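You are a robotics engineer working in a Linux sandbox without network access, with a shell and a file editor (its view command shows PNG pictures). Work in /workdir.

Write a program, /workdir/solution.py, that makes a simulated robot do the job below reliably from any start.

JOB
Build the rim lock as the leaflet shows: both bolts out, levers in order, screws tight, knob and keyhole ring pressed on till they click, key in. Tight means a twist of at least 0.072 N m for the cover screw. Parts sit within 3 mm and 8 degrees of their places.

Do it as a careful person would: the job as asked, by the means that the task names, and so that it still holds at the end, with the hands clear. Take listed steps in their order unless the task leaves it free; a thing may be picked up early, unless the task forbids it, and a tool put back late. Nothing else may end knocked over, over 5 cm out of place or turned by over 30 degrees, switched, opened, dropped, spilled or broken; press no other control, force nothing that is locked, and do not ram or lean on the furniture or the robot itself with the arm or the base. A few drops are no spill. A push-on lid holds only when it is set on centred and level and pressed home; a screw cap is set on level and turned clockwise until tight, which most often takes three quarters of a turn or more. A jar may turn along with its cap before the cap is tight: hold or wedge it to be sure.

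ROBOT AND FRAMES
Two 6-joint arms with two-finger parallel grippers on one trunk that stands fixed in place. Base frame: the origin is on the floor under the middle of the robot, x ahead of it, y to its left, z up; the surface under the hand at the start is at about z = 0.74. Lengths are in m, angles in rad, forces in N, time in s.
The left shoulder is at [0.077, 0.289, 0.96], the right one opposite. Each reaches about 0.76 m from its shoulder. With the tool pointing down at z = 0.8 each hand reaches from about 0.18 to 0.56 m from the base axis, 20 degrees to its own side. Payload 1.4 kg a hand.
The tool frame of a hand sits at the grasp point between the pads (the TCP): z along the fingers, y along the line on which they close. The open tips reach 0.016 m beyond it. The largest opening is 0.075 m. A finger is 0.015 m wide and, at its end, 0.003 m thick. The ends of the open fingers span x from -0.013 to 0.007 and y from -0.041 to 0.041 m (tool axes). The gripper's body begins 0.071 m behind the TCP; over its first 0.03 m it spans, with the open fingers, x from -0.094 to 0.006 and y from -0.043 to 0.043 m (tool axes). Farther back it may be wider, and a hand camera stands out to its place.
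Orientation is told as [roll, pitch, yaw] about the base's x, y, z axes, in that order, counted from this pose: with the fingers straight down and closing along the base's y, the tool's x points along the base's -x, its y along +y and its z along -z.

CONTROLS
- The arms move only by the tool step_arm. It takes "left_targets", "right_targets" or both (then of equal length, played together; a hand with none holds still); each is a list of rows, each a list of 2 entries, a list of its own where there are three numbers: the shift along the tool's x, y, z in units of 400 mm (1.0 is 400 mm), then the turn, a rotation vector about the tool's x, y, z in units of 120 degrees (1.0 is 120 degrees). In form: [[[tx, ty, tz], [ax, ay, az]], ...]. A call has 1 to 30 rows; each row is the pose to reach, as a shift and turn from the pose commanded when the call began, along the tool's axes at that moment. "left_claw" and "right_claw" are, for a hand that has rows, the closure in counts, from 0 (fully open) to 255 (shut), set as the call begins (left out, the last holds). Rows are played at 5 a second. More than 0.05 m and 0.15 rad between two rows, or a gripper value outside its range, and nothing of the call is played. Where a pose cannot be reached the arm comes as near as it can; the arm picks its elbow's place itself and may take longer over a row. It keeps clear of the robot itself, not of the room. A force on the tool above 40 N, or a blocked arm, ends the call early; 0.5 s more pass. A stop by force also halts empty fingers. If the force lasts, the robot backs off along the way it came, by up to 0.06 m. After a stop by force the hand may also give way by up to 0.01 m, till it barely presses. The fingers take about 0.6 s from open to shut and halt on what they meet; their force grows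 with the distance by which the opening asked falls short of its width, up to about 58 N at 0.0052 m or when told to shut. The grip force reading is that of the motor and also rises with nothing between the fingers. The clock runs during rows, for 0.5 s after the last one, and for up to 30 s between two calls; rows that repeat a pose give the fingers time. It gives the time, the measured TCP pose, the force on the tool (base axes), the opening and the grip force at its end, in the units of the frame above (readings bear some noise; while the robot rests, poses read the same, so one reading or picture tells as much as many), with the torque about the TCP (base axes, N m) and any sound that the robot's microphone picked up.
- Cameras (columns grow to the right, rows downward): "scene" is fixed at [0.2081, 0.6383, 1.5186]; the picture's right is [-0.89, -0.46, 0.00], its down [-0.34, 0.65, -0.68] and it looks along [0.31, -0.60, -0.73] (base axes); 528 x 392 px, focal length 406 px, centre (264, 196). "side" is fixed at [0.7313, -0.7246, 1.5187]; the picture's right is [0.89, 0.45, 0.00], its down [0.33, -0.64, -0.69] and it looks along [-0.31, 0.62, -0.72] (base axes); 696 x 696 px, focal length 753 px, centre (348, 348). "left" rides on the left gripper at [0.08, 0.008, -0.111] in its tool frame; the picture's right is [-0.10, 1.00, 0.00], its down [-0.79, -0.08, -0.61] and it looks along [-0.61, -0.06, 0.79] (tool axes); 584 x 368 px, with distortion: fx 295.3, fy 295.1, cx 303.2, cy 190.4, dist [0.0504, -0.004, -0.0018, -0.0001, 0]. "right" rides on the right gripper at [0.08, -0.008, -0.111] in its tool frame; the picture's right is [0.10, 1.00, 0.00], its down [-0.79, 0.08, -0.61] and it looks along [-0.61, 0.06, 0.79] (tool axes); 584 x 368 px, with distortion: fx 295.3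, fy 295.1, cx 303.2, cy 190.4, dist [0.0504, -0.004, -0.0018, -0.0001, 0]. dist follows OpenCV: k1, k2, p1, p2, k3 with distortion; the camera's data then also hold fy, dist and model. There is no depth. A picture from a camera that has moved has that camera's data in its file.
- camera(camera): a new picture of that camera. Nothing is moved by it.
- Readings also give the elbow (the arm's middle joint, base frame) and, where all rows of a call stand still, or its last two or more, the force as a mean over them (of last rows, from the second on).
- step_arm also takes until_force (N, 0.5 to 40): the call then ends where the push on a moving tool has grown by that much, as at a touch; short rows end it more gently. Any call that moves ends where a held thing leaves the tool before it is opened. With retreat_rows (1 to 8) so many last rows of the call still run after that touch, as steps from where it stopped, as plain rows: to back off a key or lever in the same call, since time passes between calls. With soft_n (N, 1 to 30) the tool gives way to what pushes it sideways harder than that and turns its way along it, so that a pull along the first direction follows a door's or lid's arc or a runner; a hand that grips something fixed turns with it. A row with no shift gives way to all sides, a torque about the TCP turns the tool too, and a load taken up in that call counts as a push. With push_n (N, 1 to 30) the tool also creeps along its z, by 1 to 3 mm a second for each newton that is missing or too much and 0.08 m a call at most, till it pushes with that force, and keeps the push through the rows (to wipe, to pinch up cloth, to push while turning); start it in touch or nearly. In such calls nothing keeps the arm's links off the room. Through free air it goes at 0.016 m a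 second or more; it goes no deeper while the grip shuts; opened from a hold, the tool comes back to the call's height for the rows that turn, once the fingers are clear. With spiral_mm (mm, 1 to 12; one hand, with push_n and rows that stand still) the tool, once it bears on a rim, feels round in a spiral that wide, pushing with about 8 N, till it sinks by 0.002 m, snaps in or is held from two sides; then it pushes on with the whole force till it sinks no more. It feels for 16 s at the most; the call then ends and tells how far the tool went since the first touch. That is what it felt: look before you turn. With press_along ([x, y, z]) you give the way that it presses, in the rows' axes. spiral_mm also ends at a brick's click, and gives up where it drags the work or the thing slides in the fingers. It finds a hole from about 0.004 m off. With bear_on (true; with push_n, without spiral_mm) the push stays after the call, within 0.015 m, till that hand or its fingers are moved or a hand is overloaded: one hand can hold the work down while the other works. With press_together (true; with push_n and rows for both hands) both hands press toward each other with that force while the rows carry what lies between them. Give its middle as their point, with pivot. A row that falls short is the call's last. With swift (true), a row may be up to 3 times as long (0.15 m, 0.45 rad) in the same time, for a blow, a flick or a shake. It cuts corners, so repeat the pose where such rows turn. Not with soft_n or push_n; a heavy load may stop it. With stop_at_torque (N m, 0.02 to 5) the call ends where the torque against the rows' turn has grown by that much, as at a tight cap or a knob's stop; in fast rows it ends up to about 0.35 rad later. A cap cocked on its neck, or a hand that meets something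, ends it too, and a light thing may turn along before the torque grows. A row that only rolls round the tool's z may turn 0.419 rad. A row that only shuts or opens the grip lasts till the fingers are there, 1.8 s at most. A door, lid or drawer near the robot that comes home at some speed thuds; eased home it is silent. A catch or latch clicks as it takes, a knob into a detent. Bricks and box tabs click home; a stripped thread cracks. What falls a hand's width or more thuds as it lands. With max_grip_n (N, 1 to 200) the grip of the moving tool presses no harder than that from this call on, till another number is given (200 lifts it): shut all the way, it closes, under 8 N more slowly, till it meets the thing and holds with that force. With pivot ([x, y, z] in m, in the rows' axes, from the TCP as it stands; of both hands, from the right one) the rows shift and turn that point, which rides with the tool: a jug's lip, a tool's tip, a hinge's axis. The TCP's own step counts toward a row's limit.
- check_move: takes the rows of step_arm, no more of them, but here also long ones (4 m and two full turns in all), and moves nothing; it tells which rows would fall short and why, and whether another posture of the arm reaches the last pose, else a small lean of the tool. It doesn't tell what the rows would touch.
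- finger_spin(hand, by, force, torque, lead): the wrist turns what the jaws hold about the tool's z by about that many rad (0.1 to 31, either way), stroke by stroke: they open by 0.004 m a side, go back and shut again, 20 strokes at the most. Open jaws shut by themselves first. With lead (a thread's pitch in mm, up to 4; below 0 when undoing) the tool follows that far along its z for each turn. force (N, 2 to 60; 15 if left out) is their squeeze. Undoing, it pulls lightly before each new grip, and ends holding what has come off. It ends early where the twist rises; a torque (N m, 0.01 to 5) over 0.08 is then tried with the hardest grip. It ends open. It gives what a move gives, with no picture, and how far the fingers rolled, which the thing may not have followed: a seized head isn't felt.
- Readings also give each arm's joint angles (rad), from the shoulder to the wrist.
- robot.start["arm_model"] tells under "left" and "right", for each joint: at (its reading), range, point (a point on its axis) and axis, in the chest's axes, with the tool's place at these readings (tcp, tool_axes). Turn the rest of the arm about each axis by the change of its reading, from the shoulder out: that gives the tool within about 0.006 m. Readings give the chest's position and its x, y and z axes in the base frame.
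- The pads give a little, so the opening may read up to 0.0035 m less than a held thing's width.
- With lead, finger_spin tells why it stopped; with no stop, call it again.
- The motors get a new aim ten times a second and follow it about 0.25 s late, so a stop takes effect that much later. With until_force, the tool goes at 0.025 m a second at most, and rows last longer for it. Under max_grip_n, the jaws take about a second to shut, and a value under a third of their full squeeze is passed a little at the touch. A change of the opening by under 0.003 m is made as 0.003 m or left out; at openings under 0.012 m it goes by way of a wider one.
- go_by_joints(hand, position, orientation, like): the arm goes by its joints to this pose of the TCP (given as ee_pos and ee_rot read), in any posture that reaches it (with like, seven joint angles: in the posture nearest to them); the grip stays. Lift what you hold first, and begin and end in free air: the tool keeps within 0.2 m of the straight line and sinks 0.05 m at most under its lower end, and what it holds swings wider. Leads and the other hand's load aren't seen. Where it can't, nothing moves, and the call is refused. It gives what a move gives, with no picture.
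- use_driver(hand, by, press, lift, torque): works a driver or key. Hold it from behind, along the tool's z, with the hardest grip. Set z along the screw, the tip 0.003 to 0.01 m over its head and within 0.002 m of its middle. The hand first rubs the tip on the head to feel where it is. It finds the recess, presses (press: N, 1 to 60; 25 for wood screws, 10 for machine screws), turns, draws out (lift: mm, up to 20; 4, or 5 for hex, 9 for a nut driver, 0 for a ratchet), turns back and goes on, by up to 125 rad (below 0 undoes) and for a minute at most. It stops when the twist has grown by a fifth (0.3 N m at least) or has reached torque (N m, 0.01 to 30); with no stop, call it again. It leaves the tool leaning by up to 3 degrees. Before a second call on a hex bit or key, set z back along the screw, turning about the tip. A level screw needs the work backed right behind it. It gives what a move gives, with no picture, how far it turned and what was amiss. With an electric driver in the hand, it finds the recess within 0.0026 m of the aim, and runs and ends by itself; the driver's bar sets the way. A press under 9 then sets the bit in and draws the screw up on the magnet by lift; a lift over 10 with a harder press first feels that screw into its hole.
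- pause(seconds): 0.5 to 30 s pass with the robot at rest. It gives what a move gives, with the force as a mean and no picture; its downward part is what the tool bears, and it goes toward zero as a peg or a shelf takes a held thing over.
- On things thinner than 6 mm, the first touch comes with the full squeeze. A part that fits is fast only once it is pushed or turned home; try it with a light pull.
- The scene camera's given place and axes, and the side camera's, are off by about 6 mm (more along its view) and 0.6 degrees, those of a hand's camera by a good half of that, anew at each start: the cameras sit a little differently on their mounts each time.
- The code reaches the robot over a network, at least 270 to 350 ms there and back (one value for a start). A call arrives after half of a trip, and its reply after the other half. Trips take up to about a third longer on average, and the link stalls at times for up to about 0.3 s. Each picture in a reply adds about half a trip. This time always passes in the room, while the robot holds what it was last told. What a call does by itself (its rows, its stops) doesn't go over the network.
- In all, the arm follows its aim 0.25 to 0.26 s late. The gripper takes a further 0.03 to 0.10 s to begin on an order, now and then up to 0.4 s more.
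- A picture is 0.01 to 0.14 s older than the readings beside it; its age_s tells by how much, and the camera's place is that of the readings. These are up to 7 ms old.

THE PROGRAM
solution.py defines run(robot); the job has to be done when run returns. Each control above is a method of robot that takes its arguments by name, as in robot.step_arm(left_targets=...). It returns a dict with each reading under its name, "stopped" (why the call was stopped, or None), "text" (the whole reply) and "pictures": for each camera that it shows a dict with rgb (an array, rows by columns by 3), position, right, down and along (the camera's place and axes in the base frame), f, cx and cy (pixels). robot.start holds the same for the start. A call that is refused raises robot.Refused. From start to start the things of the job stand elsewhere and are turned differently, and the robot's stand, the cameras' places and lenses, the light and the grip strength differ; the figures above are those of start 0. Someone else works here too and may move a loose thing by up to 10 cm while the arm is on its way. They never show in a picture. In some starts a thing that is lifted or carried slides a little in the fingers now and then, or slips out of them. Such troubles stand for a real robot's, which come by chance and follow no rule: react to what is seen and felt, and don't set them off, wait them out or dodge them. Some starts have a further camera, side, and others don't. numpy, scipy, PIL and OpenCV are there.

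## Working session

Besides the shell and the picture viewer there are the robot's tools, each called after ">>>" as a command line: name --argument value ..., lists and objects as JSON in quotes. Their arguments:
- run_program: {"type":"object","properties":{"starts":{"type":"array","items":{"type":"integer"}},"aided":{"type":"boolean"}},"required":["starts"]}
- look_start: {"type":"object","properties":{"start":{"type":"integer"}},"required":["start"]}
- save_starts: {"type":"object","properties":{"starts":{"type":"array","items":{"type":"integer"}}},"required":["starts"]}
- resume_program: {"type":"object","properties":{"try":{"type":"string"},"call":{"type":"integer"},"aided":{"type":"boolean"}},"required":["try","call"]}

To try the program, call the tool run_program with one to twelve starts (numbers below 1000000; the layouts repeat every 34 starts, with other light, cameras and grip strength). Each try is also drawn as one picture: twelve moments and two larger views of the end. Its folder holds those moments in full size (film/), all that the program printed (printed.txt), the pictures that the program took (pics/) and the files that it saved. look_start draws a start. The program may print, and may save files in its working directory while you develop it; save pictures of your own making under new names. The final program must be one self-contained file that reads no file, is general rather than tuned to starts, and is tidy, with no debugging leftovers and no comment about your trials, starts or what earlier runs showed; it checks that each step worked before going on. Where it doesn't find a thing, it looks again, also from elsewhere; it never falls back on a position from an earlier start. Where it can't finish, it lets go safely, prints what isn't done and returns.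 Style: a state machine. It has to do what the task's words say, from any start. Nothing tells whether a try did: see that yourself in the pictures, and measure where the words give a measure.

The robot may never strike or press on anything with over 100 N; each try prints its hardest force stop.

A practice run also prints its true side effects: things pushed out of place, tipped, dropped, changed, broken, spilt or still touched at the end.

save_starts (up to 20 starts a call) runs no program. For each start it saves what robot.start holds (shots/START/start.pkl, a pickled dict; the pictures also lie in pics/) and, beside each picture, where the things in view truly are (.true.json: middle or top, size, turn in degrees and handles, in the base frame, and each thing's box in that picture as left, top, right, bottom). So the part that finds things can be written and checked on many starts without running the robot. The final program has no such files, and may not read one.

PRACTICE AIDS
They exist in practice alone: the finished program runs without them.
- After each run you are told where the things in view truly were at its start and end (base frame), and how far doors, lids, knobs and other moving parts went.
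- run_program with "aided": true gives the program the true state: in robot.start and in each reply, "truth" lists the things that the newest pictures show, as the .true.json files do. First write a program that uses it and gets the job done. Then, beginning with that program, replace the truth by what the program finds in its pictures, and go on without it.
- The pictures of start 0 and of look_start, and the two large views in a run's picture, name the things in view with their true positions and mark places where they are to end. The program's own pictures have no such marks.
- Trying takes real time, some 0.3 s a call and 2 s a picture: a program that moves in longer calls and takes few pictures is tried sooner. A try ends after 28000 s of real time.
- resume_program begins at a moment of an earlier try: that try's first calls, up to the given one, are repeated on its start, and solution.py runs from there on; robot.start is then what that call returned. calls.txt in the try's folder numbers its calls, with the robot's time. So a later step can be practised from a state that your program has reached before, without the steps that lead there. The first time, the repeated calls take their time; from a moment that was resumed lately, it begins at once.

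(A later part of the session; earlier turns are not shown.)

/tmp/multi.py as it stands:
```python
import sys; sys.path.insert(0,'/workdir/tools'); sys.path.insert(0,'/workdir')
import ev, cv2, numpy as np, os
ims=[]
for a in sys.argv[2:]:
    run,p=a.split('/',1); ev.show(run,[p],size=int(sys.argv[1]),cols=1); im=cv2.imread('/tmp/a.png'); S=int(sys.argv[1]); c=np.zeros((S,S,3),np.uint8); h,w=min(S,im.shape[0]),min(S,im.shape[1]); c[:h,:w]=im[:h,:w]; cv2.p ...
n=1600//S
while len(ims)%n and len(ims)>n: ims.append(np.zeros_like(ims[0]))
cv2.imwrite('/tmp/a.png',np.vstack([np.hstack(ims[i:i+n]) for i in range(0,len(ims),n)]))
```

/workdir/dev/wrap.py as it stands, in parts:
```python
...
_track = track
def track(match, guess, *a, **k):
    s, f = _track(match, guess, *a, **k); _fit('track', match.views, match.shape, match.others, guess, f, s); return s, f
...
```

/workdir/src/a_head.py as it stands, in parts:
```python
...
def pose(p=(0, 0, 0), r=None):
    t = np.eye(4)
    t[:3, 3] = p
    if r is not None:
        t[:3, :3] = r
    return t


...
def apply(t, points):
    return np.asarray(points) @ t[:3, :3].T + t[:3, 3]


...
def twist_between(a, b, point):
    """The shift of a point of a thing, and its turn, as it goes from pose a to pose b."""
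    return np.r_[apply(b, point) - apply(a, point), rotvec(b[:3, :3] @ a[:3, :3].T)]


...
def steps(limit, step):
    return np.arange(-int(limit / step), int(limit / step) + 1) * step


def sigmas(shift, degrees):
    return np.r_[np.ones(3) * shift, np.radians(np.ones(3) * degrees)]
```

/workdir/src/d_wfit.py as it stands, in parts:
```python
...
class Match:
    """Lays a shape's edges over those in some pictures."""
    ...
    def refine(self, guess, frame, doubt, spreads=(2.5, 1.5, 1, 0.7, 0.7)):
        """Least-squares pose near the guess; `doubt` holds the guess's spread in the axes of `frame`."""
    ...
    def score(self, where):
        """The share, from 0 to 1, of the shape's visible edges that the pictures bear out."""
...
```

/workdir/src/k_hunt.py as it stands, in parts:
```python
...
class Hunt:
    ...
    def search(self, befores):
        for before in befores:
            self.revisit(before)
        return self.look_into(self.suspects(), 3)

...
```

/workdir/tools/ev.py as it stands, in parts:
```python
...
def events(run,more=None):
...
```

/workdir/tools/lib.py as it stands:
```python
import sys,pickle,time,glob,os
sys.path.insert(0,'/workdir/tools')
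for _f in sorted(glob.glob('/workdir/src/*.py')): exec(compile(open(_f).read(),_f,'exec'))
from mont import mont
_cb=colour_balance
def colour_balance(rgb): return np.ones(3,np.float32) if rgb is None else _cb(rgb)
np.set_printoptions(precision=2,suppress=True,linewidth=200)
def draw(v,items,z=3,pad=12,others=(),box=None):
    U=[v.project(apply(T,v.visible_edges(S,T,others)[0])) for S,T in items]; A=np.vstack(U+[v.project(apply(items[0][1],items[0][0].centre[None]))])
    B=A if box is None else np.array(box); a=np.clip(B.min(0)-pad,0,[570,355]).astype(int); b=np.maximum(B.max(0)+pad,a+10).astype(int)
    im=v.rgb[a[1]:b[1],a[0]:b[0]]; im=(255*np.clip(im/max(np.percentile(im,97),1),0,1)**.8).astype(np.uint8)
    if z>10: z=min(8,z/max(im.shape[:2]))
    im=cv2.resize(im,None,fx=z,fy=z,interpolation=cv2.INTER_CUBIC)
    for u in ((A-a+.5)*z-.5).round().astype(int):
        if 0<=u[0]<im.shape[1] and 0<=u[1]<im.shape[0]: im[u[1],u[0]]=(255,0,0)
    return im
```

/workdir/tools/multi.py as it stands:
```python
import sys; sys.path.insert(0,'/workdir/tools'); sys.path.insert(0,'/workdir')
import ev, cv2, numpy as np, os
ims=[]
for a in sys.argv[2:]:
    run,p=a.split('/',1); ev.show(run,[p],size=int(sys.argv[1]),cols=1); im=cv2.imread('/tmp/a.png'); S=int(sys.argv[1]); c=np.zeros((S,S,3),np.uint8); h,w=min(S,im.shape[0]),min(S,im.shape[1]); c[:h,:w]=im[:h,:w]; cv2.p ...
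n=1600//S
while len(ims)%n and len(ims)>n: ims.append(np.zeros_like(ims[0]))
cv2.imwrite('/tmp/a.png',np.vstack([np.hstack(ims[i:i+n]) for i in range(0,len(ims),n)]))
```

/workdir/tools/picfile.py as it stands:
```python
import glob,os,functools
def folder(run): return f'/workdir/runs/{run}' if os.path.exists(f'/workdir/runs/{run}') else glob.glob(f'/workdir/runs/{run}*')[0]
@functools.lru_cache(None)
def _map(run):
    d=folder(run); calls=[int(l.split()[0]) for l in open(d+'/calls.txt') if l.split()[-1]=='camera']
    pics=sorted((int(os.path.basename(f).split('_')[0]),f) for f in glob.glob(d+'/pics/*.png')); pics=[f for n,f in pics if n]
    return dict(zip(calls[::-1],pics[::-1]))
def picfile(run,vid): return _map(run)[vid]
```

View /tmp/a.png

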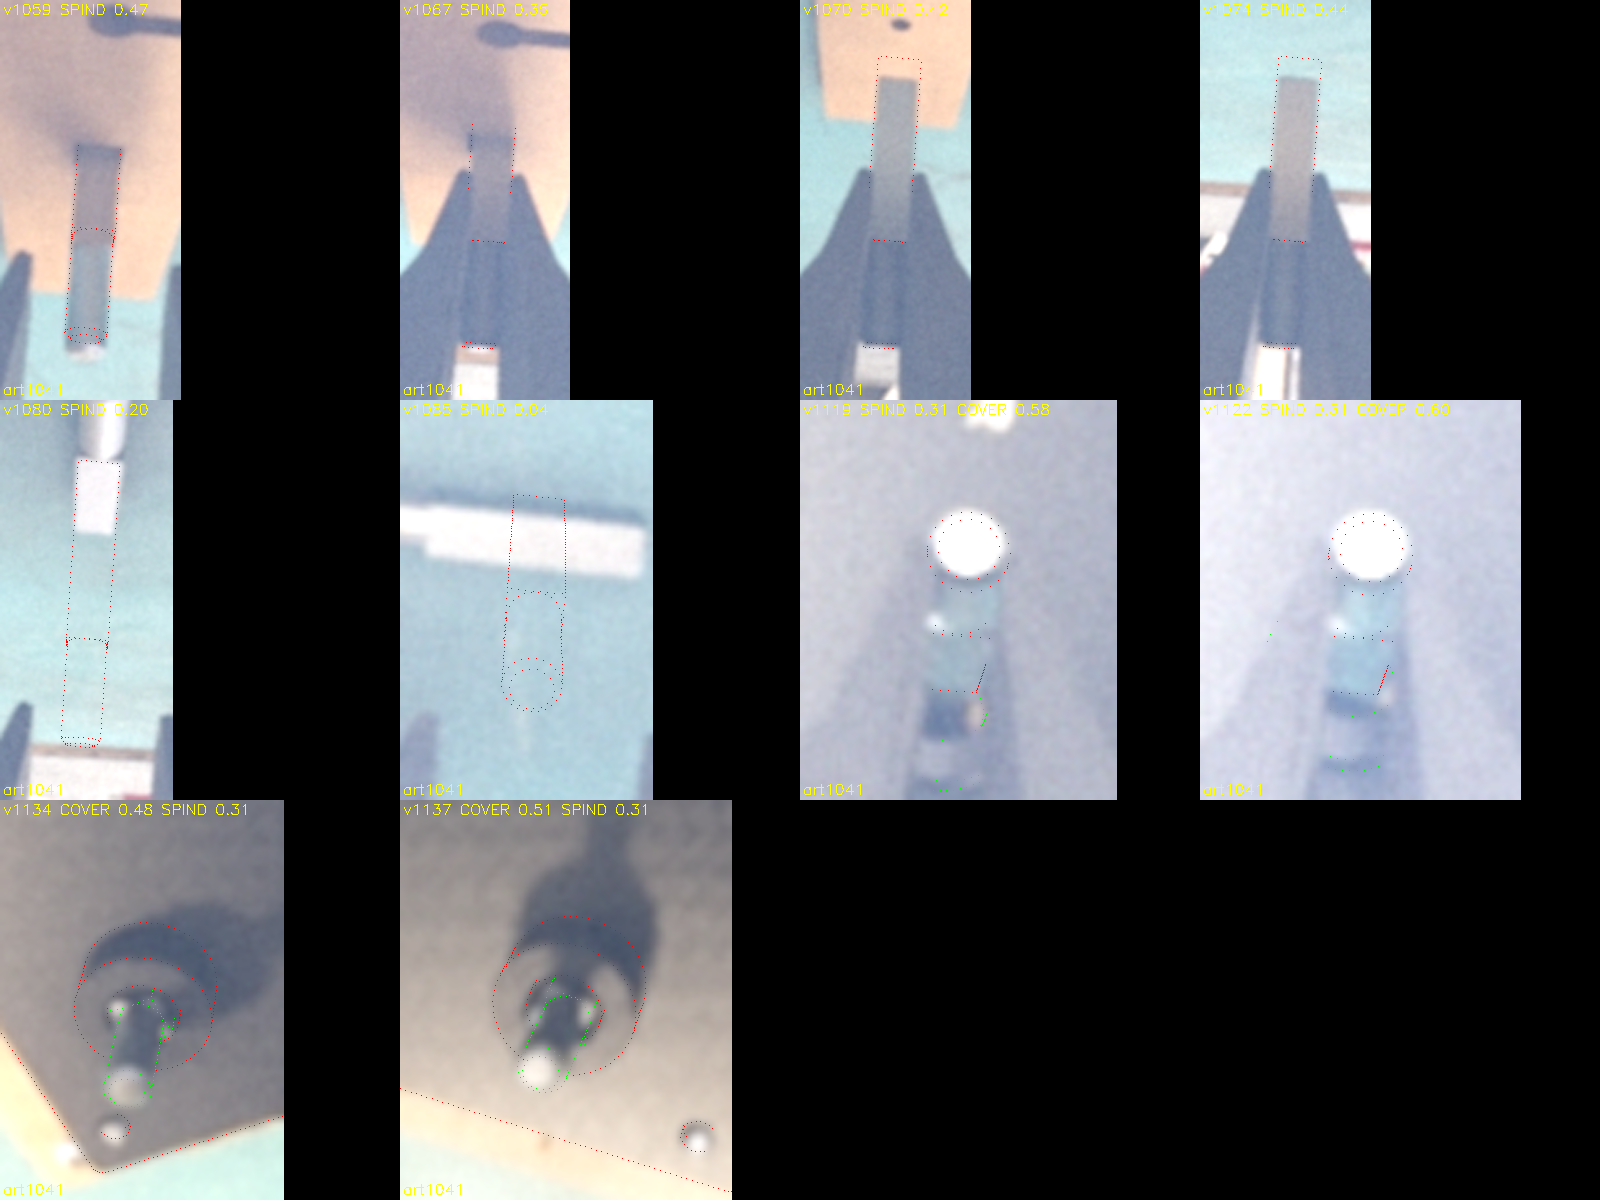

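```bash
cd /workdir && cat tools/ev.py tools/hunt.py tools/cache.py | cut -c1-220; cat src/d_wfit.py; cat src/d_view.py | sed -n 60,148p
```

```text
from lib import *
from picfile import picfile
def folder(run): return f'/workdir/runs/{run}' if os.path.exists(f'/workdir/runs/{run}') else glob.glob(f'/workdir/runs/{run}*')[0]
class Lazy(View):
    def __init__(s,r,run):
        s.file=picfile(r['origin'] or run,r['vid']); s._rgb=None; View.__init__(s,r['picture'],r['camera'])
        s.side,s.opening,s.mount,s.reading,s.vid=r['side'],r['opening'],r['mount'],r['reading'],r['vid']; s.shapes=hand_shapes(s.opening); s.hand=[(a,inv(s.mount)@w) for a,w in s.shapes]; s.tool=s.camera@inv(s.mount)
    @property
    def rgb(s):
        if s._rgb is None: s._rgb=cv2.imread(s.file)[:,:,::-1].copy()
        return s._rgb
    @rgb.setter
    def rgb(s,v): pass
def events(run,more=None):
    f=open(folder(run)+'/events.pkl','rb'); V={}; F=[]
    while True:
        try: e=pickle.load(f)
        except Exception: break
        if e[0]=='view': V[e[1]['vid']]=Lazy(e[1],run)
        elif e[0]=='fit':
            _,kind,ids,sh,others,guess,found,score,call=e; G=globals(); o=R(); o.kind,o.views,o.name,o.shape,o.guess,o.found,o.score,o.call=kind,[V[i] for i in ids],sh,G.get(sh),guess,found,score,call
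            o.others=[(G[s],w) for s,w in others if s]; F.append(o)
        elif more is not None: more.append((e,dict(V)))
    return V,F
class R: pass
def show(run,picks,size=520,cols=3,guess=False):
    """picks: list of 'vid' or 'vid:SHAPE' (crop round that shape); all fits of the view are drawn"""
    V,F=events(run); ims=[]; labels=[]
    for p in picks:
        vid,*rest=str(p).split(':'); v=V[int(vid)]; fs=[f for f in F if v.vid in [u.vid for u in f.views]]
        items=[(f.shape,f.guess if guess else f.found) for f in fs]; box=None; pad=12
        if rest and rest[0]=='all': box=[(0,0),(583,367)]
        elif rest and rest[0][0].isdigit(): b=list(map(int,rest[0].split(','))); box=[b[:2],b[2:]]; pad=0
        elif rest:
            f=next(f for f in fs if f.name==rest[0]); box=v.project(apply(f.found,f.shape.skin)); box=np.clip(box,0,[583,367]); pad=22
        U=[(w:=next(u for u in f.views if u.vid==v.vid)).project(apply(T,w.visible_edges(f.shape,T,f.others)[0])) for f,(S,T) in zip(fs,items)]
        B=np.vstack(U) if box is None else np.array(box); 
        if not len(B): B=np.array([(0,0),(583,367)])
        a=np.clip(B.min(0)-pad,0,[570,355]).astype(int); b=np.maximum(B.max(0)+pad,a+10).astype(int)
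        im=v.rgb[a[1]:b[1],a[0]:b[0]]; im=(255*np.clip(im/max(np.percentile(im,97),1),0,1)**.7).astype(np.uint8); z=size/max(im.shape[:2])
        im=cv2.resize(im,None,fx=z,fy=z,interpolation=cv2.INTER_CUBIC)
        for A,c in zip(U,[(255,0,0),(0,255,0),(0,255,255),(255,0,255),(255,255,0)]*3):
            for u in ((A-a+.5)*z-.5).round().astype(int):
                if 0<=u[0]<im.shape[1] and 0<=u[1]<im.shape[0]: im[u[1],u[0]]=c
        ims.append(im); labels.append('v%s '%vid+' '.join('%s %.2f'%(f.name[:5],f.score) for f in fs))
    mont(ims,cols,labels=labels)
if __name__=='__main__':
    a=sys.argv[2:]; kw={k:int(v) for k,v in (x.split('=') for x in a if '=' in x)}
    show(sys.argv[1],[x for x in a if '=' not in x],**kw)
"""hunt.py RUN [k]: replays the k-th examine of a run offline"""
from ev import *
from snap import load_snap
def hunts(run):
    more=[]; events(run,more); out=[]; adds=[]
    for e,V in more:
        if e[0]=='add': adds.append((e,V))
        else: out.append((e,[a for a in adds if a[0][2] in e[2]])); 
    if not out or adds[-1][0][6]>out[-1][0][6]:
        import re; l=[x for x in open(folder(run)+'/log.txt') if 'EXAMINE [' in x][-1]; spot=np.array(list(map(float,l.split('[')[1].split(']')[0].split()))); c=int(l.split()[0])
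        f=int([x for x in open(folder(run)+'/log.txt') if '== find' in x][-1].split()[0]); mine=[a for a in adds if a[0][6]>f]
        out.append((('examine',mine[0][0][1],[a[0][2] for a in mine],spot,None,[],mine[-1][0][6]),mine))
    return out
def setup(run,e,adds):
    snaps=[int(os.path.basename(f)[:-4]) for f in glob.glob(folder(run)+'/snap/*.pkl')]; job=load_snap(os.path.basename(folder(run)),max(s for s in snaps if s<adds[0][0][6])); B=job.bench
    for t in B.things: t.where=adds[-1][0][5][t.name]
    H=Hunt(B,B.named[e[1]]); H.fresh=[]; lock=[r['vid'] for r in job.d['refs']['lock_views']]; H.lock=[]
    for (_,name,vid,bid,scene,wh,call),V in adds:
        before=bid and V[bid]
        if before: before.scene={t:scene[t.name] for t in B.things}
        v=H.add(V[vid],before or None)
        if before: H.revisited[before]=v
        else: H.fresh.append(v)
        if bid in lock: H.lock.append(v)
    B.lock_views=[b for b in H.revisited if b.vid in lock]
    H.add=lambda v,b=None:v; B.register=lambda v:v; B.look_twice=lambda *a:H.fresh[-2:]
    H.fits=[]; fit=H.fit; H.fit=lambda *a:H.fits.append(fit(*a)) or H.fits[-1]
    conv=H.convincing; H.convincing=lambda s,a:print('  score %.2f agreement %.2f'%(s,a)) or conv(s,a)
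    return B,H
def pictures(B,H,spot,size=300):
    ims=[]; p=H.part; W=p.where if p.where is not None else max(H.fits,key=lambda f:f[0])[1]
    for v in H.fresh[-2:]:
        u=v.project(spot); h=max(30,p.shape.radius*1.5*295/np.linalg.norm(v.eye-spot)); box=[u-h,u+h]
        ims.append(draw(v,[(p.shape,W)],size,0,B.others(p),box)); a=np.clip(u-h,0,[570,355]).astype(int); b=(u+h).astype(int)
        ims.append(cv2.resize((v.materials['sought']*255).astype(np.uint8)[a[1]:b[1],a[0]:b[0]],ims[-1].shape[1::-1]))
    return ims
if __name__=='__main__':
    ims=[]; labels=[]
    for arg in sys.argv[1:]:
        run,*ks=arg.split(':'); HH=hunts(run)
        for k in map(int,ks) if ks else range(len(HH)):
            e,adds=HH[k]; B,H=setup(run,e,adds); t=time.time(); r=H.examine(e[3])
            print(run,k,e[1],r,'%.1f s'%(time.time()-t),' '.join('%.2f'%s for s,_ in H.fits),r and (H.part.middle,H.part.tumbled,H.part.where[2,:3]))
            ims+=pictures(B,H,e[3],380); labels+=['%s:%d %s'%(run,k,e[1]),'','','']
    mont(ims,4,labels=labels)
"""calibrated survey views of a run, for working on the finder offline"""
import sys; sys.path.insert(0,'/workdir/tools')
from resurvey import *
def snaps(run): return sorted(int(os.path.basename(f)[:-4]) for f in glob.glob(f'/workdir/runs/{run}/snap/*.pkl'))
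def load(run):
    for c in snaps(run):
        d=pickle.load(open(f'/workdir/runs/{run}/snap/{c}.pkl','rb'))
        if d['clutter']: break
    r=R(); r.start=d['start']=pickle.load(open(f'/workdir/runs/{run}/snap/0.pkl','rb'))['start']
    for s in('left','right'): r.start['pictures'][s]['rgb']=cv2.imread(f'/workdir/runs/{run}/pics/000_{s}.png')[:,:,::-1].copy()
    B=Job(r).bench
    nominal={a.side:a.mount.copy() for a in B.arms}; A={a.side:a for a in B.arms}
    for a,v in zip(B.arms,d['arms']): a.mount,a.errors=v['mount'],v['errors']
    last=min(r['vid'] for r in d['refs']['lock_views']); bench=[r['vid'] for r in d['refs']['bench_views']]
    calls={f:c for c,f in __import__('picfile')._map(run).items()}
    for p in pictures(run):
        p['call']=calls[p['file']]
        if p['call']>=last: break
        a=A[p['side']]; p['rgb']=cv2.imread(p['file'])[:,:,::-1].copy()
        rd=camera_pose(p)@inv(nominal[a.side]); q=a.linkage.joints(rd)[0]; a.play_taken=np.clip(a.play_taken+a.swing-q,-a.PLAY,a.PLAY); a.swing=q
        v=View(p); v.arm,v.reading,v.shapes,v.vid=a,nudged(rd,np.r_[0,0,0,Z*a.play_taken],a.linkage.base),hand_shapes(75),p['call']; a.place(v); B.views.append(v)
    B.bench_views=[v for v in B.views if v.vid in bench]; B.old={k:t['where'] for k,t in d['things'].items()}
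    for t in B.things: t.where=B.old.get(t.name)
    return B
RUNS=['035_start18','035_start21','035_start23','035_start28','035_start30','036_start102','036_start104','036_start105','036_start109','036_start110','036_start113']
if __name__=='__main__':
    for run in RUNS: B=load(run); print(run,len(B.views),len(B.bench_views),[k for k,w in B.old.items() if w is None])

def twist_about(frame, twist):
    """The motion, in the base frame, of a twist given in the axes of `frame`."""
    return frame @ pose(twist[:3], rot(twist[3:])) @ inv(frame)


def pixel_motion(view, points, frame):
    """How the points' pixels move with each of the six parts of a twist."""
    axes = frame[:3, :3].T
    moves = [*axes, *np.cross(axes[:, None], points - frame[:3, 3])]
    uv = view.project(points)
    return np.stack([(view.project(points + 1e-3 * move) - uv) * 1e3 for move in moves], -1)


class Match:
    """Lays a shape's edges over those in some pictures."""

    def __init__(self, views, shape, others=(), cue="shade"):
        self.views, self.shape, self.others, self.cue = views, shape, others, cue
        self.covariance = None

    def _edges(self, where, most):
        """For each picture, up to `most` of the visible edge pieces in the shape's own frame."""
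        for view in self.views:
            points, tangents = view.visible_edges(self.shape, where, self.others, most)
            if len(points) > 5:
                yield view, points, tangents

    def search(self, guess, frame, *ranges):
        """The best of the poses on a grid of twists (six ranges, in mm and degrees) about `frame`."""
        twists = np.array(list(itertools.product(*ranges))) * sigmas(1, 1)
        total = -1e-4 * np.linalg.norm(twists, axis=1)
        for view, points, tangents in self._edges(guess, 500):
            points, tangents = apply(guess, points), tangents @ guess[:3, :3].T
            uv, normals, lengths = view.outline(points, tangents)
            motion = pixel_motion(view, points, frame).reshape(-1, 6)
            for chunk in np.array_split(np.arange(len(twists)), len(twists) // 2000 + 1):
                moved = uv + (twists[chunk] @ motion.T).reshape(len(chunk), -1, 2)
                contrast = view.contrast(moved, normals, self.cue, coarse=True)
                total[chunk] += (contrast / (contrast + 2)) @ np.minimum(lengths, 1.5)
        return twist_about(frame, twists[total.argmax()]) @ guess

    def refine(self, guess, frame, doubt, spreads=(2.5, 1.5, 1, 0.7, 0.7)):
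        """Least-squares pose near the guess; `doubt` holds the guess's spread in the axes of `frame`."""
        twist, where = np.zeros(6), guess
        for step, spread in enumerate(spreads):
            if step in (0, len(spreads) - 2):
                edges = list(self._edges(where, 2500))
            normal, pull = np.diag(doubt ** -2.0), -twist / doubt ** 2
            for view, points, tangents in edges:
                points = apply(where, points)
                uv, normals, lengths = view.outline(points, tangents @ where[:3, :3].T)
                offsets, trust = view.edge_offsets(uv, normals, spread, self.cue)
                rows = np.einsum("nik,ni->nk", pixel_motion(view, points, frame), normals)
                weights = trust * np.minimum(lengths, 1.5) / (2 + spread ** 2)
                normal += (rows.T * weights) @ rows
                pull += rows.T @ (weights * offsets)
            twist += np.linalg.solve(normal, pull * (1.5 if step < len(spreads) - 1 else 1))
            where = twist_about(frame, twist) @ guess
        axes = np.kron(np.eye(2), frame[:3, :3])
        self.covariance = axes @ np.linalg.inv(normal) @ axes.T
        return where

    def ribbing(self, view, where):
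        """A factor for how plainly a picture shows the coils of a spring; 1 if it cannot tell."""
        if self.shape is not SPRING or np.linalg.norm(view.eye - where[:3, 3]) > 280:
            return 1.0
        points = apply(where, [(x, 0, z) for x in (-2, 0, 2) for z in steps(9, 0.5)])
        uv, normals, _ = view.outline(points, where[:3, 2])
        contrast = view.contrast(uv, normals[:, ::-1] * (1, -1), "shade")[view.sees(points, self.others)]
        return (np.sum(0.3 + 2.5 * contrast / (contrast + 3)) + 10) / (len(contrast) + 10)

    def score(self, where):
        """The share, from 0 to 1, of the shape's visible edges that the pictures bear out."""
        found, expected = 0.0, 15.0
        for view, points, tangents in self._edges(where, 1500):
            uv, normals, lengths = view.outline(apply(where, points), tangents @ where[:3, :3].T)
            found += view.edge_offsets(uv, normals, 0.7, self.cue)[1] @ np.minimum(lengths, 1.5) * self.ribbing(view, where)
            expected += np.minimum(lengths, 1.5).sum()
        return found / expected
        k1, k2, p1, p2 = self.distortion[:4]
        r = x * x + y * y
        skew = np.stack([2 * p1 * x * y + p2 * (r + 2 * x * x), p1 * (r + 2 * y * y) + 2 * p2 * x * y], -1)
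        return (xy * (1 + k1 * r + k2 * r * r)[..., None] + skew) * self.focal + self.middle

    def ground(self, height):
        """The point of a level plane that each pixel shows."""
        rays = pixel_rays(self.rgb.shape[1::-1], *map(tuple, (self.middle, self.focal, self.distortion))) @ self.camera[:3, :3].T
        return self.eye + rays * (height - self.eye[2]) / np.minimum(rays[..., 2:], -0.05)

    def keep(self, things):
        """Makes it a picture to compare later ones with, by noting where the things now are."""
        self.scene = {thing: thing.where for thing in things}
        return self

    def shows(self, uv, margin=3):
        return ((uv > margin) & (uv < np.array(self.rgb.shape[1::-1]) - 1 - margin)).all(-1)

    def tints(self, blur):
        """Log of brightness, of green over red and of blue over green at each pixel."""
        rgb = (cv2.GaussianBlur(np.float32(self.rgb), (0, 0), blur) + 8) * self.balance
        r, g, b = np.moveaxis(np.log(np.minimum(rgb, 255 * np.min(self.balance))), -1, 0)
        return np.dstack([(r + g + b) / 3, g - r, b - g])

    def slopes(self, cue, coarse):
        """Gradients as a tensor per pixel, scaled so that the picture's grain is about 1.

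        The cue "shade" takes brightness and colour, "tint" only the table's green, which
        passes over the highlights on steel.
        """
        if coarse:
            tensor = self.slopes(cue, False)
            return cv2.GaussianBlur(tensor / (1 + (tensor[..., :1] + tensor[..., 2:]) / 30), (0, 0), 1.0)
        if cue == "shade":
            image = cv2.GaussianBlur(self.rgb.astype(np.float32), (0, 0), 0.7) @ self.COLOURS.T
            least = 0.004 * cv2.GaussianBlur(image[..., 0], (0, 0), 4)[..., None] + 0.1
        else:
            image, least = self.tints(0.9)[..., 1:] * np.float32([1, 0]), 0.002
        gx, gy = (cv2.Scharr(image, cv2.CV_32F, *d) / 32 for d in ((1, 0), (0, 1)))
        scale = np.hypot(1.5 * np.median(np.abs(gx[:150:2, ::2]), axis=(0, 1)), least).astype(np.float32) * 1.7
        gx, gy = gx / scale, gy / scale
        return np.dstack([np.einsum("ijk,ijk->ij", a, b) for a, b in ((gx, gx), (gx, gy), (gy, gy))])

    def contrast(self, uv, normals, cue, coarse=False):
        """Strength of the edge that runs across each normal, less that of one along it."""
        xx, xy, yy = np.moveaxis(sample(self.slopes(cue, coarse), uv), -1, 0)
        u, v = np.moveaxis(normals.astype(np.float32), -1, 0)
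        across = np.maximum(xx * (u * u) + xy * (2 * u * v) + yy * (v * v), 0)
        return np.maximum(np.sqrt(across) - np.sqrt(np.maximum(xx + yy - across, 0)), 0)

    def hand_shapes(self):
        return [(shape, self.camera @ where) for shape, where in self.hand]

    def sees(self, points, things=()):
        """Tells which points lie in the picture, hidden neither by the robot nor by the things."""
        seen = self.shows(self.project(points)) & past_platform(points, self.eye)
        for shape, where in [*self.hand_shapes(), *things]:
            back = inv(where)
            seen[seen] = ~shape.hides(apply(back, points[seen]), apply(back, self.eye))
        return seen

    def visible_edges(self, shape, where, others=(), most=10000):
        """Points and tangents, in the shape's frame, of its edges that this picture shows."""
        rows = shape.edges(apply(inv(where), self.eye))
        rows = rows[::len(rows) // most + 1]
        probes = apply(where, rows[:, :3] + 0.5 * rows[:, 6:])
        rows = rows[self.sees(probes, [(shape, where), *others]) & (probes[:, 2] > TABLE - 3)]
        return rows[:, :3], rows[:, 3:6]

    def outline(self, points, tangents):
        """Pixel positions, unit normals and lengths in pixels of edge pieces."""
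        uv = self.project(points)
        along = self.project(points + tangents) - uv
        return uv, unit(along[..., ::-1] * (1, -1)), np.linalg.norm(along, axis=-1)

    def edge_offsets(self, uv, normals, spread, cue):
        """How far along each normal the picture's nearest edge lies, and how far to trust it."""
        steps = np.arange(-np.ceil(2.5 * spread + 1), np.ceil(2.5 * spread + 1) + 0.1, 0.5)
        across = normals[:, None]
        line, along = uv[:, None] + across * steps[:, None], across[..., ::-1] * (1, -1)
        profile = sum(self.contrast(line + s * along, across, cue) for s in (-1, 0, 1)) / 3
        before, here, after = profile[:, :-4], profile[:, 2:-2], profile[:, 4:]
        peak = (here >= profile[:, 1:-3]) & (here > profile[:, 3:-1]) & (here > np.maximum(before, after))
        offsets = steps[2:-2] + 0.5 * (after - before) / np.maximum(2 * here - before - after, 1e-6)
        votes = peak * np.sqrt(here) * here ** 2 / (here ** 2 + 6) * np.exp(-0.5 * (offsets / spread) ** 2)
        return (votes * np.where(peak, offsets, 0)).sum(1) / (votes.sum(1) + 1e-9), votes.sum(1) / (votes.sum(1) + 0.7)
```

```bash
cd /workdir && export OMP_NUM_THREADS=1 && cat > tools/checks.py <<'EOF'
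"""differential scores of all checks"""
from ev import *
import re
from snap import load_snap
rows=[]
for f in sorted(sum((glob.glob('/workdir/runs/%s*'%a) for a in sys.argv[1:]),[])):
    run=os.path.basename(f); more=[]; V,F=events(run,more); L=open(f+'/log.txt').read()
    adds={e[2]:e for e,_ in more if e[0]=='add'}; job=None
    for o in F:
        if len(o.views)!=2 or o.views[0].vid not in adds: continue
        name=adds[o.views[0].vid][1]; m=re.search(r'^ *%d .*CONVINCING .* agreement (\S+)'%o.call,L,re.M)
        if name not in ('spring','spindle','key','first screw','second screw','keyhole ring','rose','follower'): continue
        befores=[V[adds[v.vid][3]] for v in o.views]
        match=Match(befores,o.shape,o.others); frame=pose(apply(o.found,o.shape.centre))
        s0=match.score(o.found); s1=match.score(match.refine(o.found,frame,sigmas((1,1,1),(1.5,1.5,2)),(1.5,1,.7,.7)))
        slips = steps(6, 1), steps(6, 1), steps(3, 3), [0], [0], steps(9, 3)
        s2,w2=_track(match,o.guess,pose(apply(o.guess,o.shape.centre)),sigmas((1,1,1),(1.5,1.5,2)),slips) if 0 else track(match,o.guess,pose(apply(o.guess,o.shape.centre)),sigmas((1,1,1),(1.5,1.5,2)),slips)
        t=twist_between(o.guess,o.found,o.shape.centre); bad=bool(re.search(r'^ *%d .*SETBACK check'%o.call,L,re.M))
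        rows.append((name,run[-4:],o.call,o.score,s0,s1,s2,float(m[1]) if m else 9,bad,t))
pickle.dump(rows,open('/tmp/checks.pkl','wb'))
for name in sorted({r[0] for r in rows}):
    A=np.array([r[3:8] for r in rows if r[0]==name]); print(name,len(A),'now',np.percentile(A[:,0],[0,10,50]).round(2),'before same',np.percentile(A[:,1],[50,90,100]).round(2),'before tracked',np.percentile(A[:,3],[50,90,100]).round(2),'diff',np.percentile(A[:,0]-A[:,1],[0,10,50]).round(2),'agr',np.percentile(A[:,4],[0,10,50]).round(2))
    for r in rows:
        if r[0]==name and (r[8] or r[3]-r[4]<0.15): print('    ',r[1],r[2],np.round(r[3:8],2),r[8],r[9][:3].round(1),np.degrees(r[9][3:]).round(0))
EOF
cd tools; time timeout 550 python3 checks.py 051 047
```

```text
first screw 12 now [0.58 0.63 0.66] before same [0.21 0.22 0.28] before tracked [0.28 0.35 0.38] diff [0.42 0.43 0.47] agr [0.47 0.63 0.71]
follower 23 now [0.58 0.64 0.69] before same [0.09 0.15 0.2 ] before tracked [0.17 0.21 0.3 ] diff [0.52 0.54 0.59] agr [0.46 0.54 0.8 ]
     t135 655 [0.64 0.07 0.1  0.17 0.82] True [-2.1  1.5  2.8] [ 3.  3. 11.]
     1043 472 [0.59 0.07 0.1  0.17 0.46] True [ 1.7 -3.7  4.2] [ 0. -0. -1.]
key 11 now [0.34 0.43 0.48] before same [0.1  0.12 0.16] before tracked [0.2  0.24 0.29] diff [0.24 0.32 0.38] agr [0.23 0.29 0.45]
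     t144 1238 [0.44 0.06 0.08 0.19 0.48] True [-4.   0.4 -1.3] [-2. -1.  1.]
keyhole ring 10 now [0.81 0.81 0.82] before same [0.16 0.22 0.23] before tracked [0.18 0.25 0.25] diff [0.6  0.6  0.66] agr [0.75 0.83 0.88]
rose 10 now [0.58 0.68 0.74] before same [0.05 0.06 0.08] before tracked [0.1  0.14 0.33] diff [0.53 0.61 0.7 ] agr [0.92 0.94 0.97]
     t140 1012 [0.58 0.05 0.06 0.1  0.96] True [-0.5 -0.1  2.5] [ 0.  1. -0.]
second screw 11 now [0.58 0.61 0.68] before same [0.17 0.26 0.29] before tracked [0.38 0.48 0.48] diff [0.41 0.43 0.47] agr [0.33 0.45 0.57]
spindle 13 now [0.27 0.31 0.45] before same [0.07 0.21 0.24] before tracked [0.23 0.25 0.36] diff [0.03 0.22 0.38] agr [-0.51 -0.22  0.47]
     t137 1158 [ 0.27  0.24  0.25  0.23 -0.26] True [ 2.1  0.3 -1. ] [ 1. -1.  0.]
     t139 1257 [0.31 0.1  0.13 0.25 0.47] True [ 4.4 -8.4 -6.8] [-5. -3. 11.]
     1041 1137 [ 0.31  0.04  0.17  0.17 -0.51] True [ 0.8 -0.7  0.3] [-0. -0.  0.]
spring 19 now [0.24 0.27 0.48] before same [0.18 0.31 0.44] before tracked [0.38 0.45 0.55] diff [-0.04  0.05  0.31] agr [0.57 0.62 0.74]
     t136 559 [0.51 0.44 0.48 0.55 0.81] False [-0.1  0.4 -1.2] [ 1. -0. -1.]
     t137 589 [0.24 0.28 0.29 0.27 0.75] False [0.2 0.1 2.6] [ 1.  0. -0.]
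     t140 523 [0.24 0.12 0.21 0.2  0.82] False [0.5 0.4 1.3] [0. 0. 0.]
     1021 643 [0.38 0.4  0.41 0.4  0.79] False [-0.9  0.1  0.1] [ 1.  0. -1.]
     1023 540 [0.88 0.15 0.17 0.44 0.63] True [0.7 3.5 1.2] [3. 0. 3.]
     1038 569 [0.48 0.14 0.17 0.4  0.57] True [-1.7  1.4  6.1] [-2. -0.  4.]
     1041 488 [0.28 0.18 0.2  0.29 0.78] False [-0.2  1.  -1.4] [-1.  0. -1.]
     1049 551 [0.41 0.09 0.17 0.38 0.81] True [-0.9 -0.1  5.9] [ 5. -0.  2.]
     1050 696 [0.67 0.19 0.26 0.22 0.73] True [-0.7 -2.3  4.9] [ 4.  0. -0.]
     1050 906 [0.52 0.17 0.25 0.22 0.66] True [-0.5  4.7 -0.1] [ 3.  0. 10.]
real	0m23.469s
user	0m23.050s
sys	0m0.523s
```

```bash
cd /workdir && export OMP_NUM_THREADS=1; show(){ echo "## $1"; awk -v a=$2 -v b=$3 '$1>=a && $1<=b' runs/$1/log.txt | grep -E "EXAM|CONV|fits|== [fcn]|SETB|FEEL|tap|push|lined|v\[.*,.*SPRING" | sed 's/fits.*views//' | cut -c1-170; }; show 051_start1038 555 600; show 051_start1049 540 580; show 051_start1050 685 725;  show 051_start1050 895 935; show 051_start1023 528 570; rm -f /tmp/a.png; timeout 200 python3 tools/multi.py 400 051_start1038/566:SPRING 051_start1038/569:SPRING 051_start1049/548:SPRING 051_start1049/551:SPRING 051_start1050/693:SPRING 051_start1050/696:SPRING 051_start1050/903:SPRING 051_start1050/906:SPRING 051_start1023/537:SPRING 051_start1023/540:SPRING 047_start137/1155:SPINDLE 047_start137/1158:SPINDLE
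```

```text
## 051_start1038
 558 1386.7      tap [0.0 0.0] rim 12.5 swing 2.0 -> [-1.6 -2.0 7.2]
 559 1389.5      push -> [-3.5 -1.2 2.5]
 559 1389.5     FEEL spring True calls 2 [-3.5 -1.2 2.5][0.1 0.5 0.3]
 562 1394.3 == fasten spring (real 2089 s, cpu 214 s, 309 MB)
 562 1394.3 == check spring (real 2089 s, cpu 214 s, 309 MB)
 569 1412.9    track v[566, 569] SPRING score 0.48 moved [-1.7 1.4 6.1][-2.4 -0.2 4.4]
 569 1412.9    CONVINCING spring score 0.48 agreement 0.57
 569 1412.9 SETBACK check spring Setback('the spring is not seen in its place')
 572 1417.9 == find spring (real 2105 s, cpu 215 s, 309 MB)
 581 1438.8    EXAMINE [498.0 -144.0 752.0]
 587 1449.8    CONVINCING spring score 0.55 agreement 0.29
 587 1449.8     [575, 578, 581, 584, 587] -> True [('0.58', '[545.7 -172.8 766.6]', [-0.99, -0.14, -0.09])]
 587 1449.8 == next_part spring (real 2137 s, cpu 223 s, 311 MB)
 587 1449.8 == choose cover (real 2137 s, cpu 223 s, 311 MB)
## 051_start1049
 540 1295.7      push -> [-3.2 1.7 2.9]
 541 1298.5      push -> [-3.1 1.8 2.8]
 541 1298.5     FEEL spring True calls 3 [-3.1 1.8 2.8][-0.0 -0.1 0.0]
 544 1303.4 == fasten spring (real 2074 s, cpu 215 s, 321 MB)
 544 1303.4 == check spring (real 2074 s, cpu 215 s, 321 MB)
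 551 1315.3    track v[548, 551] SPRING score 0.41 moved [-0.9 -0.1 5.9][5.2 -0.3 1.9]
 551 1315.3    CONVINCING spring score 0.41 agreement 0.81
 551 1315.3 SETBACK check spring Setback('the spring is not seen in its place')
 554 1320.6 == find spring (real 2088 s, cpu 216 s, 321 MB)
 565 1349.7    EXAMINE [514.0 132.3 752.0]
 571 1360.9    CONVINCING spring score 0.69 agreement 0.44
 571 1360.9     [557, 560, 565, 568, 571] -> True [('0.74', '[513.0 129.5 762.8]', [-0.99, -0.11, 0.11])]
 571 1360.9 == choose spring (real 2125 s, cpu 224 s, 321 MB)
## 051_start1050
 685 1729.4      push -> [-5.0 0.0 1.8]
 685 1729.4     FEEL spring True calls 2 [-5.0 0.0 1.8][-0.1 0.4 0.2]
 688 1734.3 == fasten spring (real 2290 s, cpu 245 s, 327 MB)
 688 1734.3 == check spring (real 2290 s, cpu 245 s, 327 MB)
 696 1752.6    track v[693, 696] SPRING score 0.67 moved [-0.7 -2.3 4.9][4.3 0.1 -0.0]
 696 1752.6    CONVINCING spring score 0.67 agreement 0.73
 696 1752.6 SETBACK check spring Setback('the spring is not seen in its place')
 699 1757.7 == find spring (real 2304 s, cpu 246 s, 327 MB)
 709 1782.9    EXAMINE [552.0 -44.8 752.0]
 718 1813.5    CONVINCING spring score 0.63 agreement 0.35
 718 1813.5     [702, 705, 709, 714, 718] -> True [('0.66', '[550.9 -49.4 766.0]', [-0.98, -0.15, -0.15])]
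 718 1813.5 == choose spring (real 2345 s, cpu 254 s, 327 MB)
## 051_start1050
 895 2310.8      push -> [-1.9 -1.6 3.3]
 895 2310.8     FEEL spring True calls 3 [-1.9 -1.6 3.3][-0.1 0.1 -0.1]
 898 2315.9 == fasten spring (real 2801 s, cpu 294 s, 327 MB)
 898 2315.9 == check spring (real 2801 s, cpu 294 s, 327 MB)
 906 2334.2    track v[903, 906] SPRING score 0.52 moved [-0.5 4.7 -0.1][2.8 0.3 10.4]
 906 2334.2    CONVINCING spring score 0.52 agreement 0.66
 906 2334.2 SETBACK check spring Setback('the spring is not seen in its place')
 909 2339.4 == find spring (real 2815 s, cpu 296 s, 327 MB)
 919 2364.6    EXAMINE [552.0 -42.7 752.0]
 928 2395.1    CONVINCING spring score 0.30 agreement 0.20
 928 2395.1     [912, 915, 919, 924, 928] -> False [('0.20', '[551.8 -46.5 768.3]', [0.79, -0.44, -0.42])]
 928 2395.1    EXAMINE [496.0 -14.7 752.0]
 935 2420.9    CONVINCING spring score 0.15 agreement -0.03
 935 2420.9     [912, 915, 919, 924, 928, 932, 935] -> False []
 935 2420.9    EXAMINE [562.0 -134.7 752.0]
## 051_start1023
 528 1340.4      push -> [0.3 2.0 3.0]
 529 1343.2      push -> [0.3 1.5 2.7]
 529 1343.2     FEEL spring True calls 4 [0.3 1.5 2.7][-0.0 -0.2 -0.1]
 532 1348.1 == fasten spring (real 2073 s, cpu 218 s, 321 MB)
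 532 1348.1 == check spring (real 2073 s, cpu 218 s, 321 MB)
 540 1367.5    track v[537, 540] SPRING score 0.88 moved [0.7 3.5 1.2][3.4 0.1 3.4]
 540 1367.5    CONVINCING spring score 0.88 agreement 0.63
 540 1367.5 SETBACK check spring Setback('the spring is not seen in its place')
 543 1372.7 == find spring (real 2090 s, cpu 219 s, 321 MB)
 552 1389.0    EXAMINE [458.0 -108.7 752.0]
 558 1398.8    CONVINCING spring score 0.79 agreement 0.33
 558 1398.8     [546, 549, 552, 555, 558] -> True [('0.82', '[458.3 -107.4 757.2]', [-0.4, 0.92, -0.06])]
 558 1398.8 == choose spring (real 2120 s, cpu 227 s, 321 MB)
 558 1398.8 SETBACK choose spring Setback('no hand can get at the spring')
 561 1414.5 == find spring (real 2136 s, cpu 232 s, 321 MB)
 570 1430.7    EXAMINE [458.0 -106.2 752.0]
```

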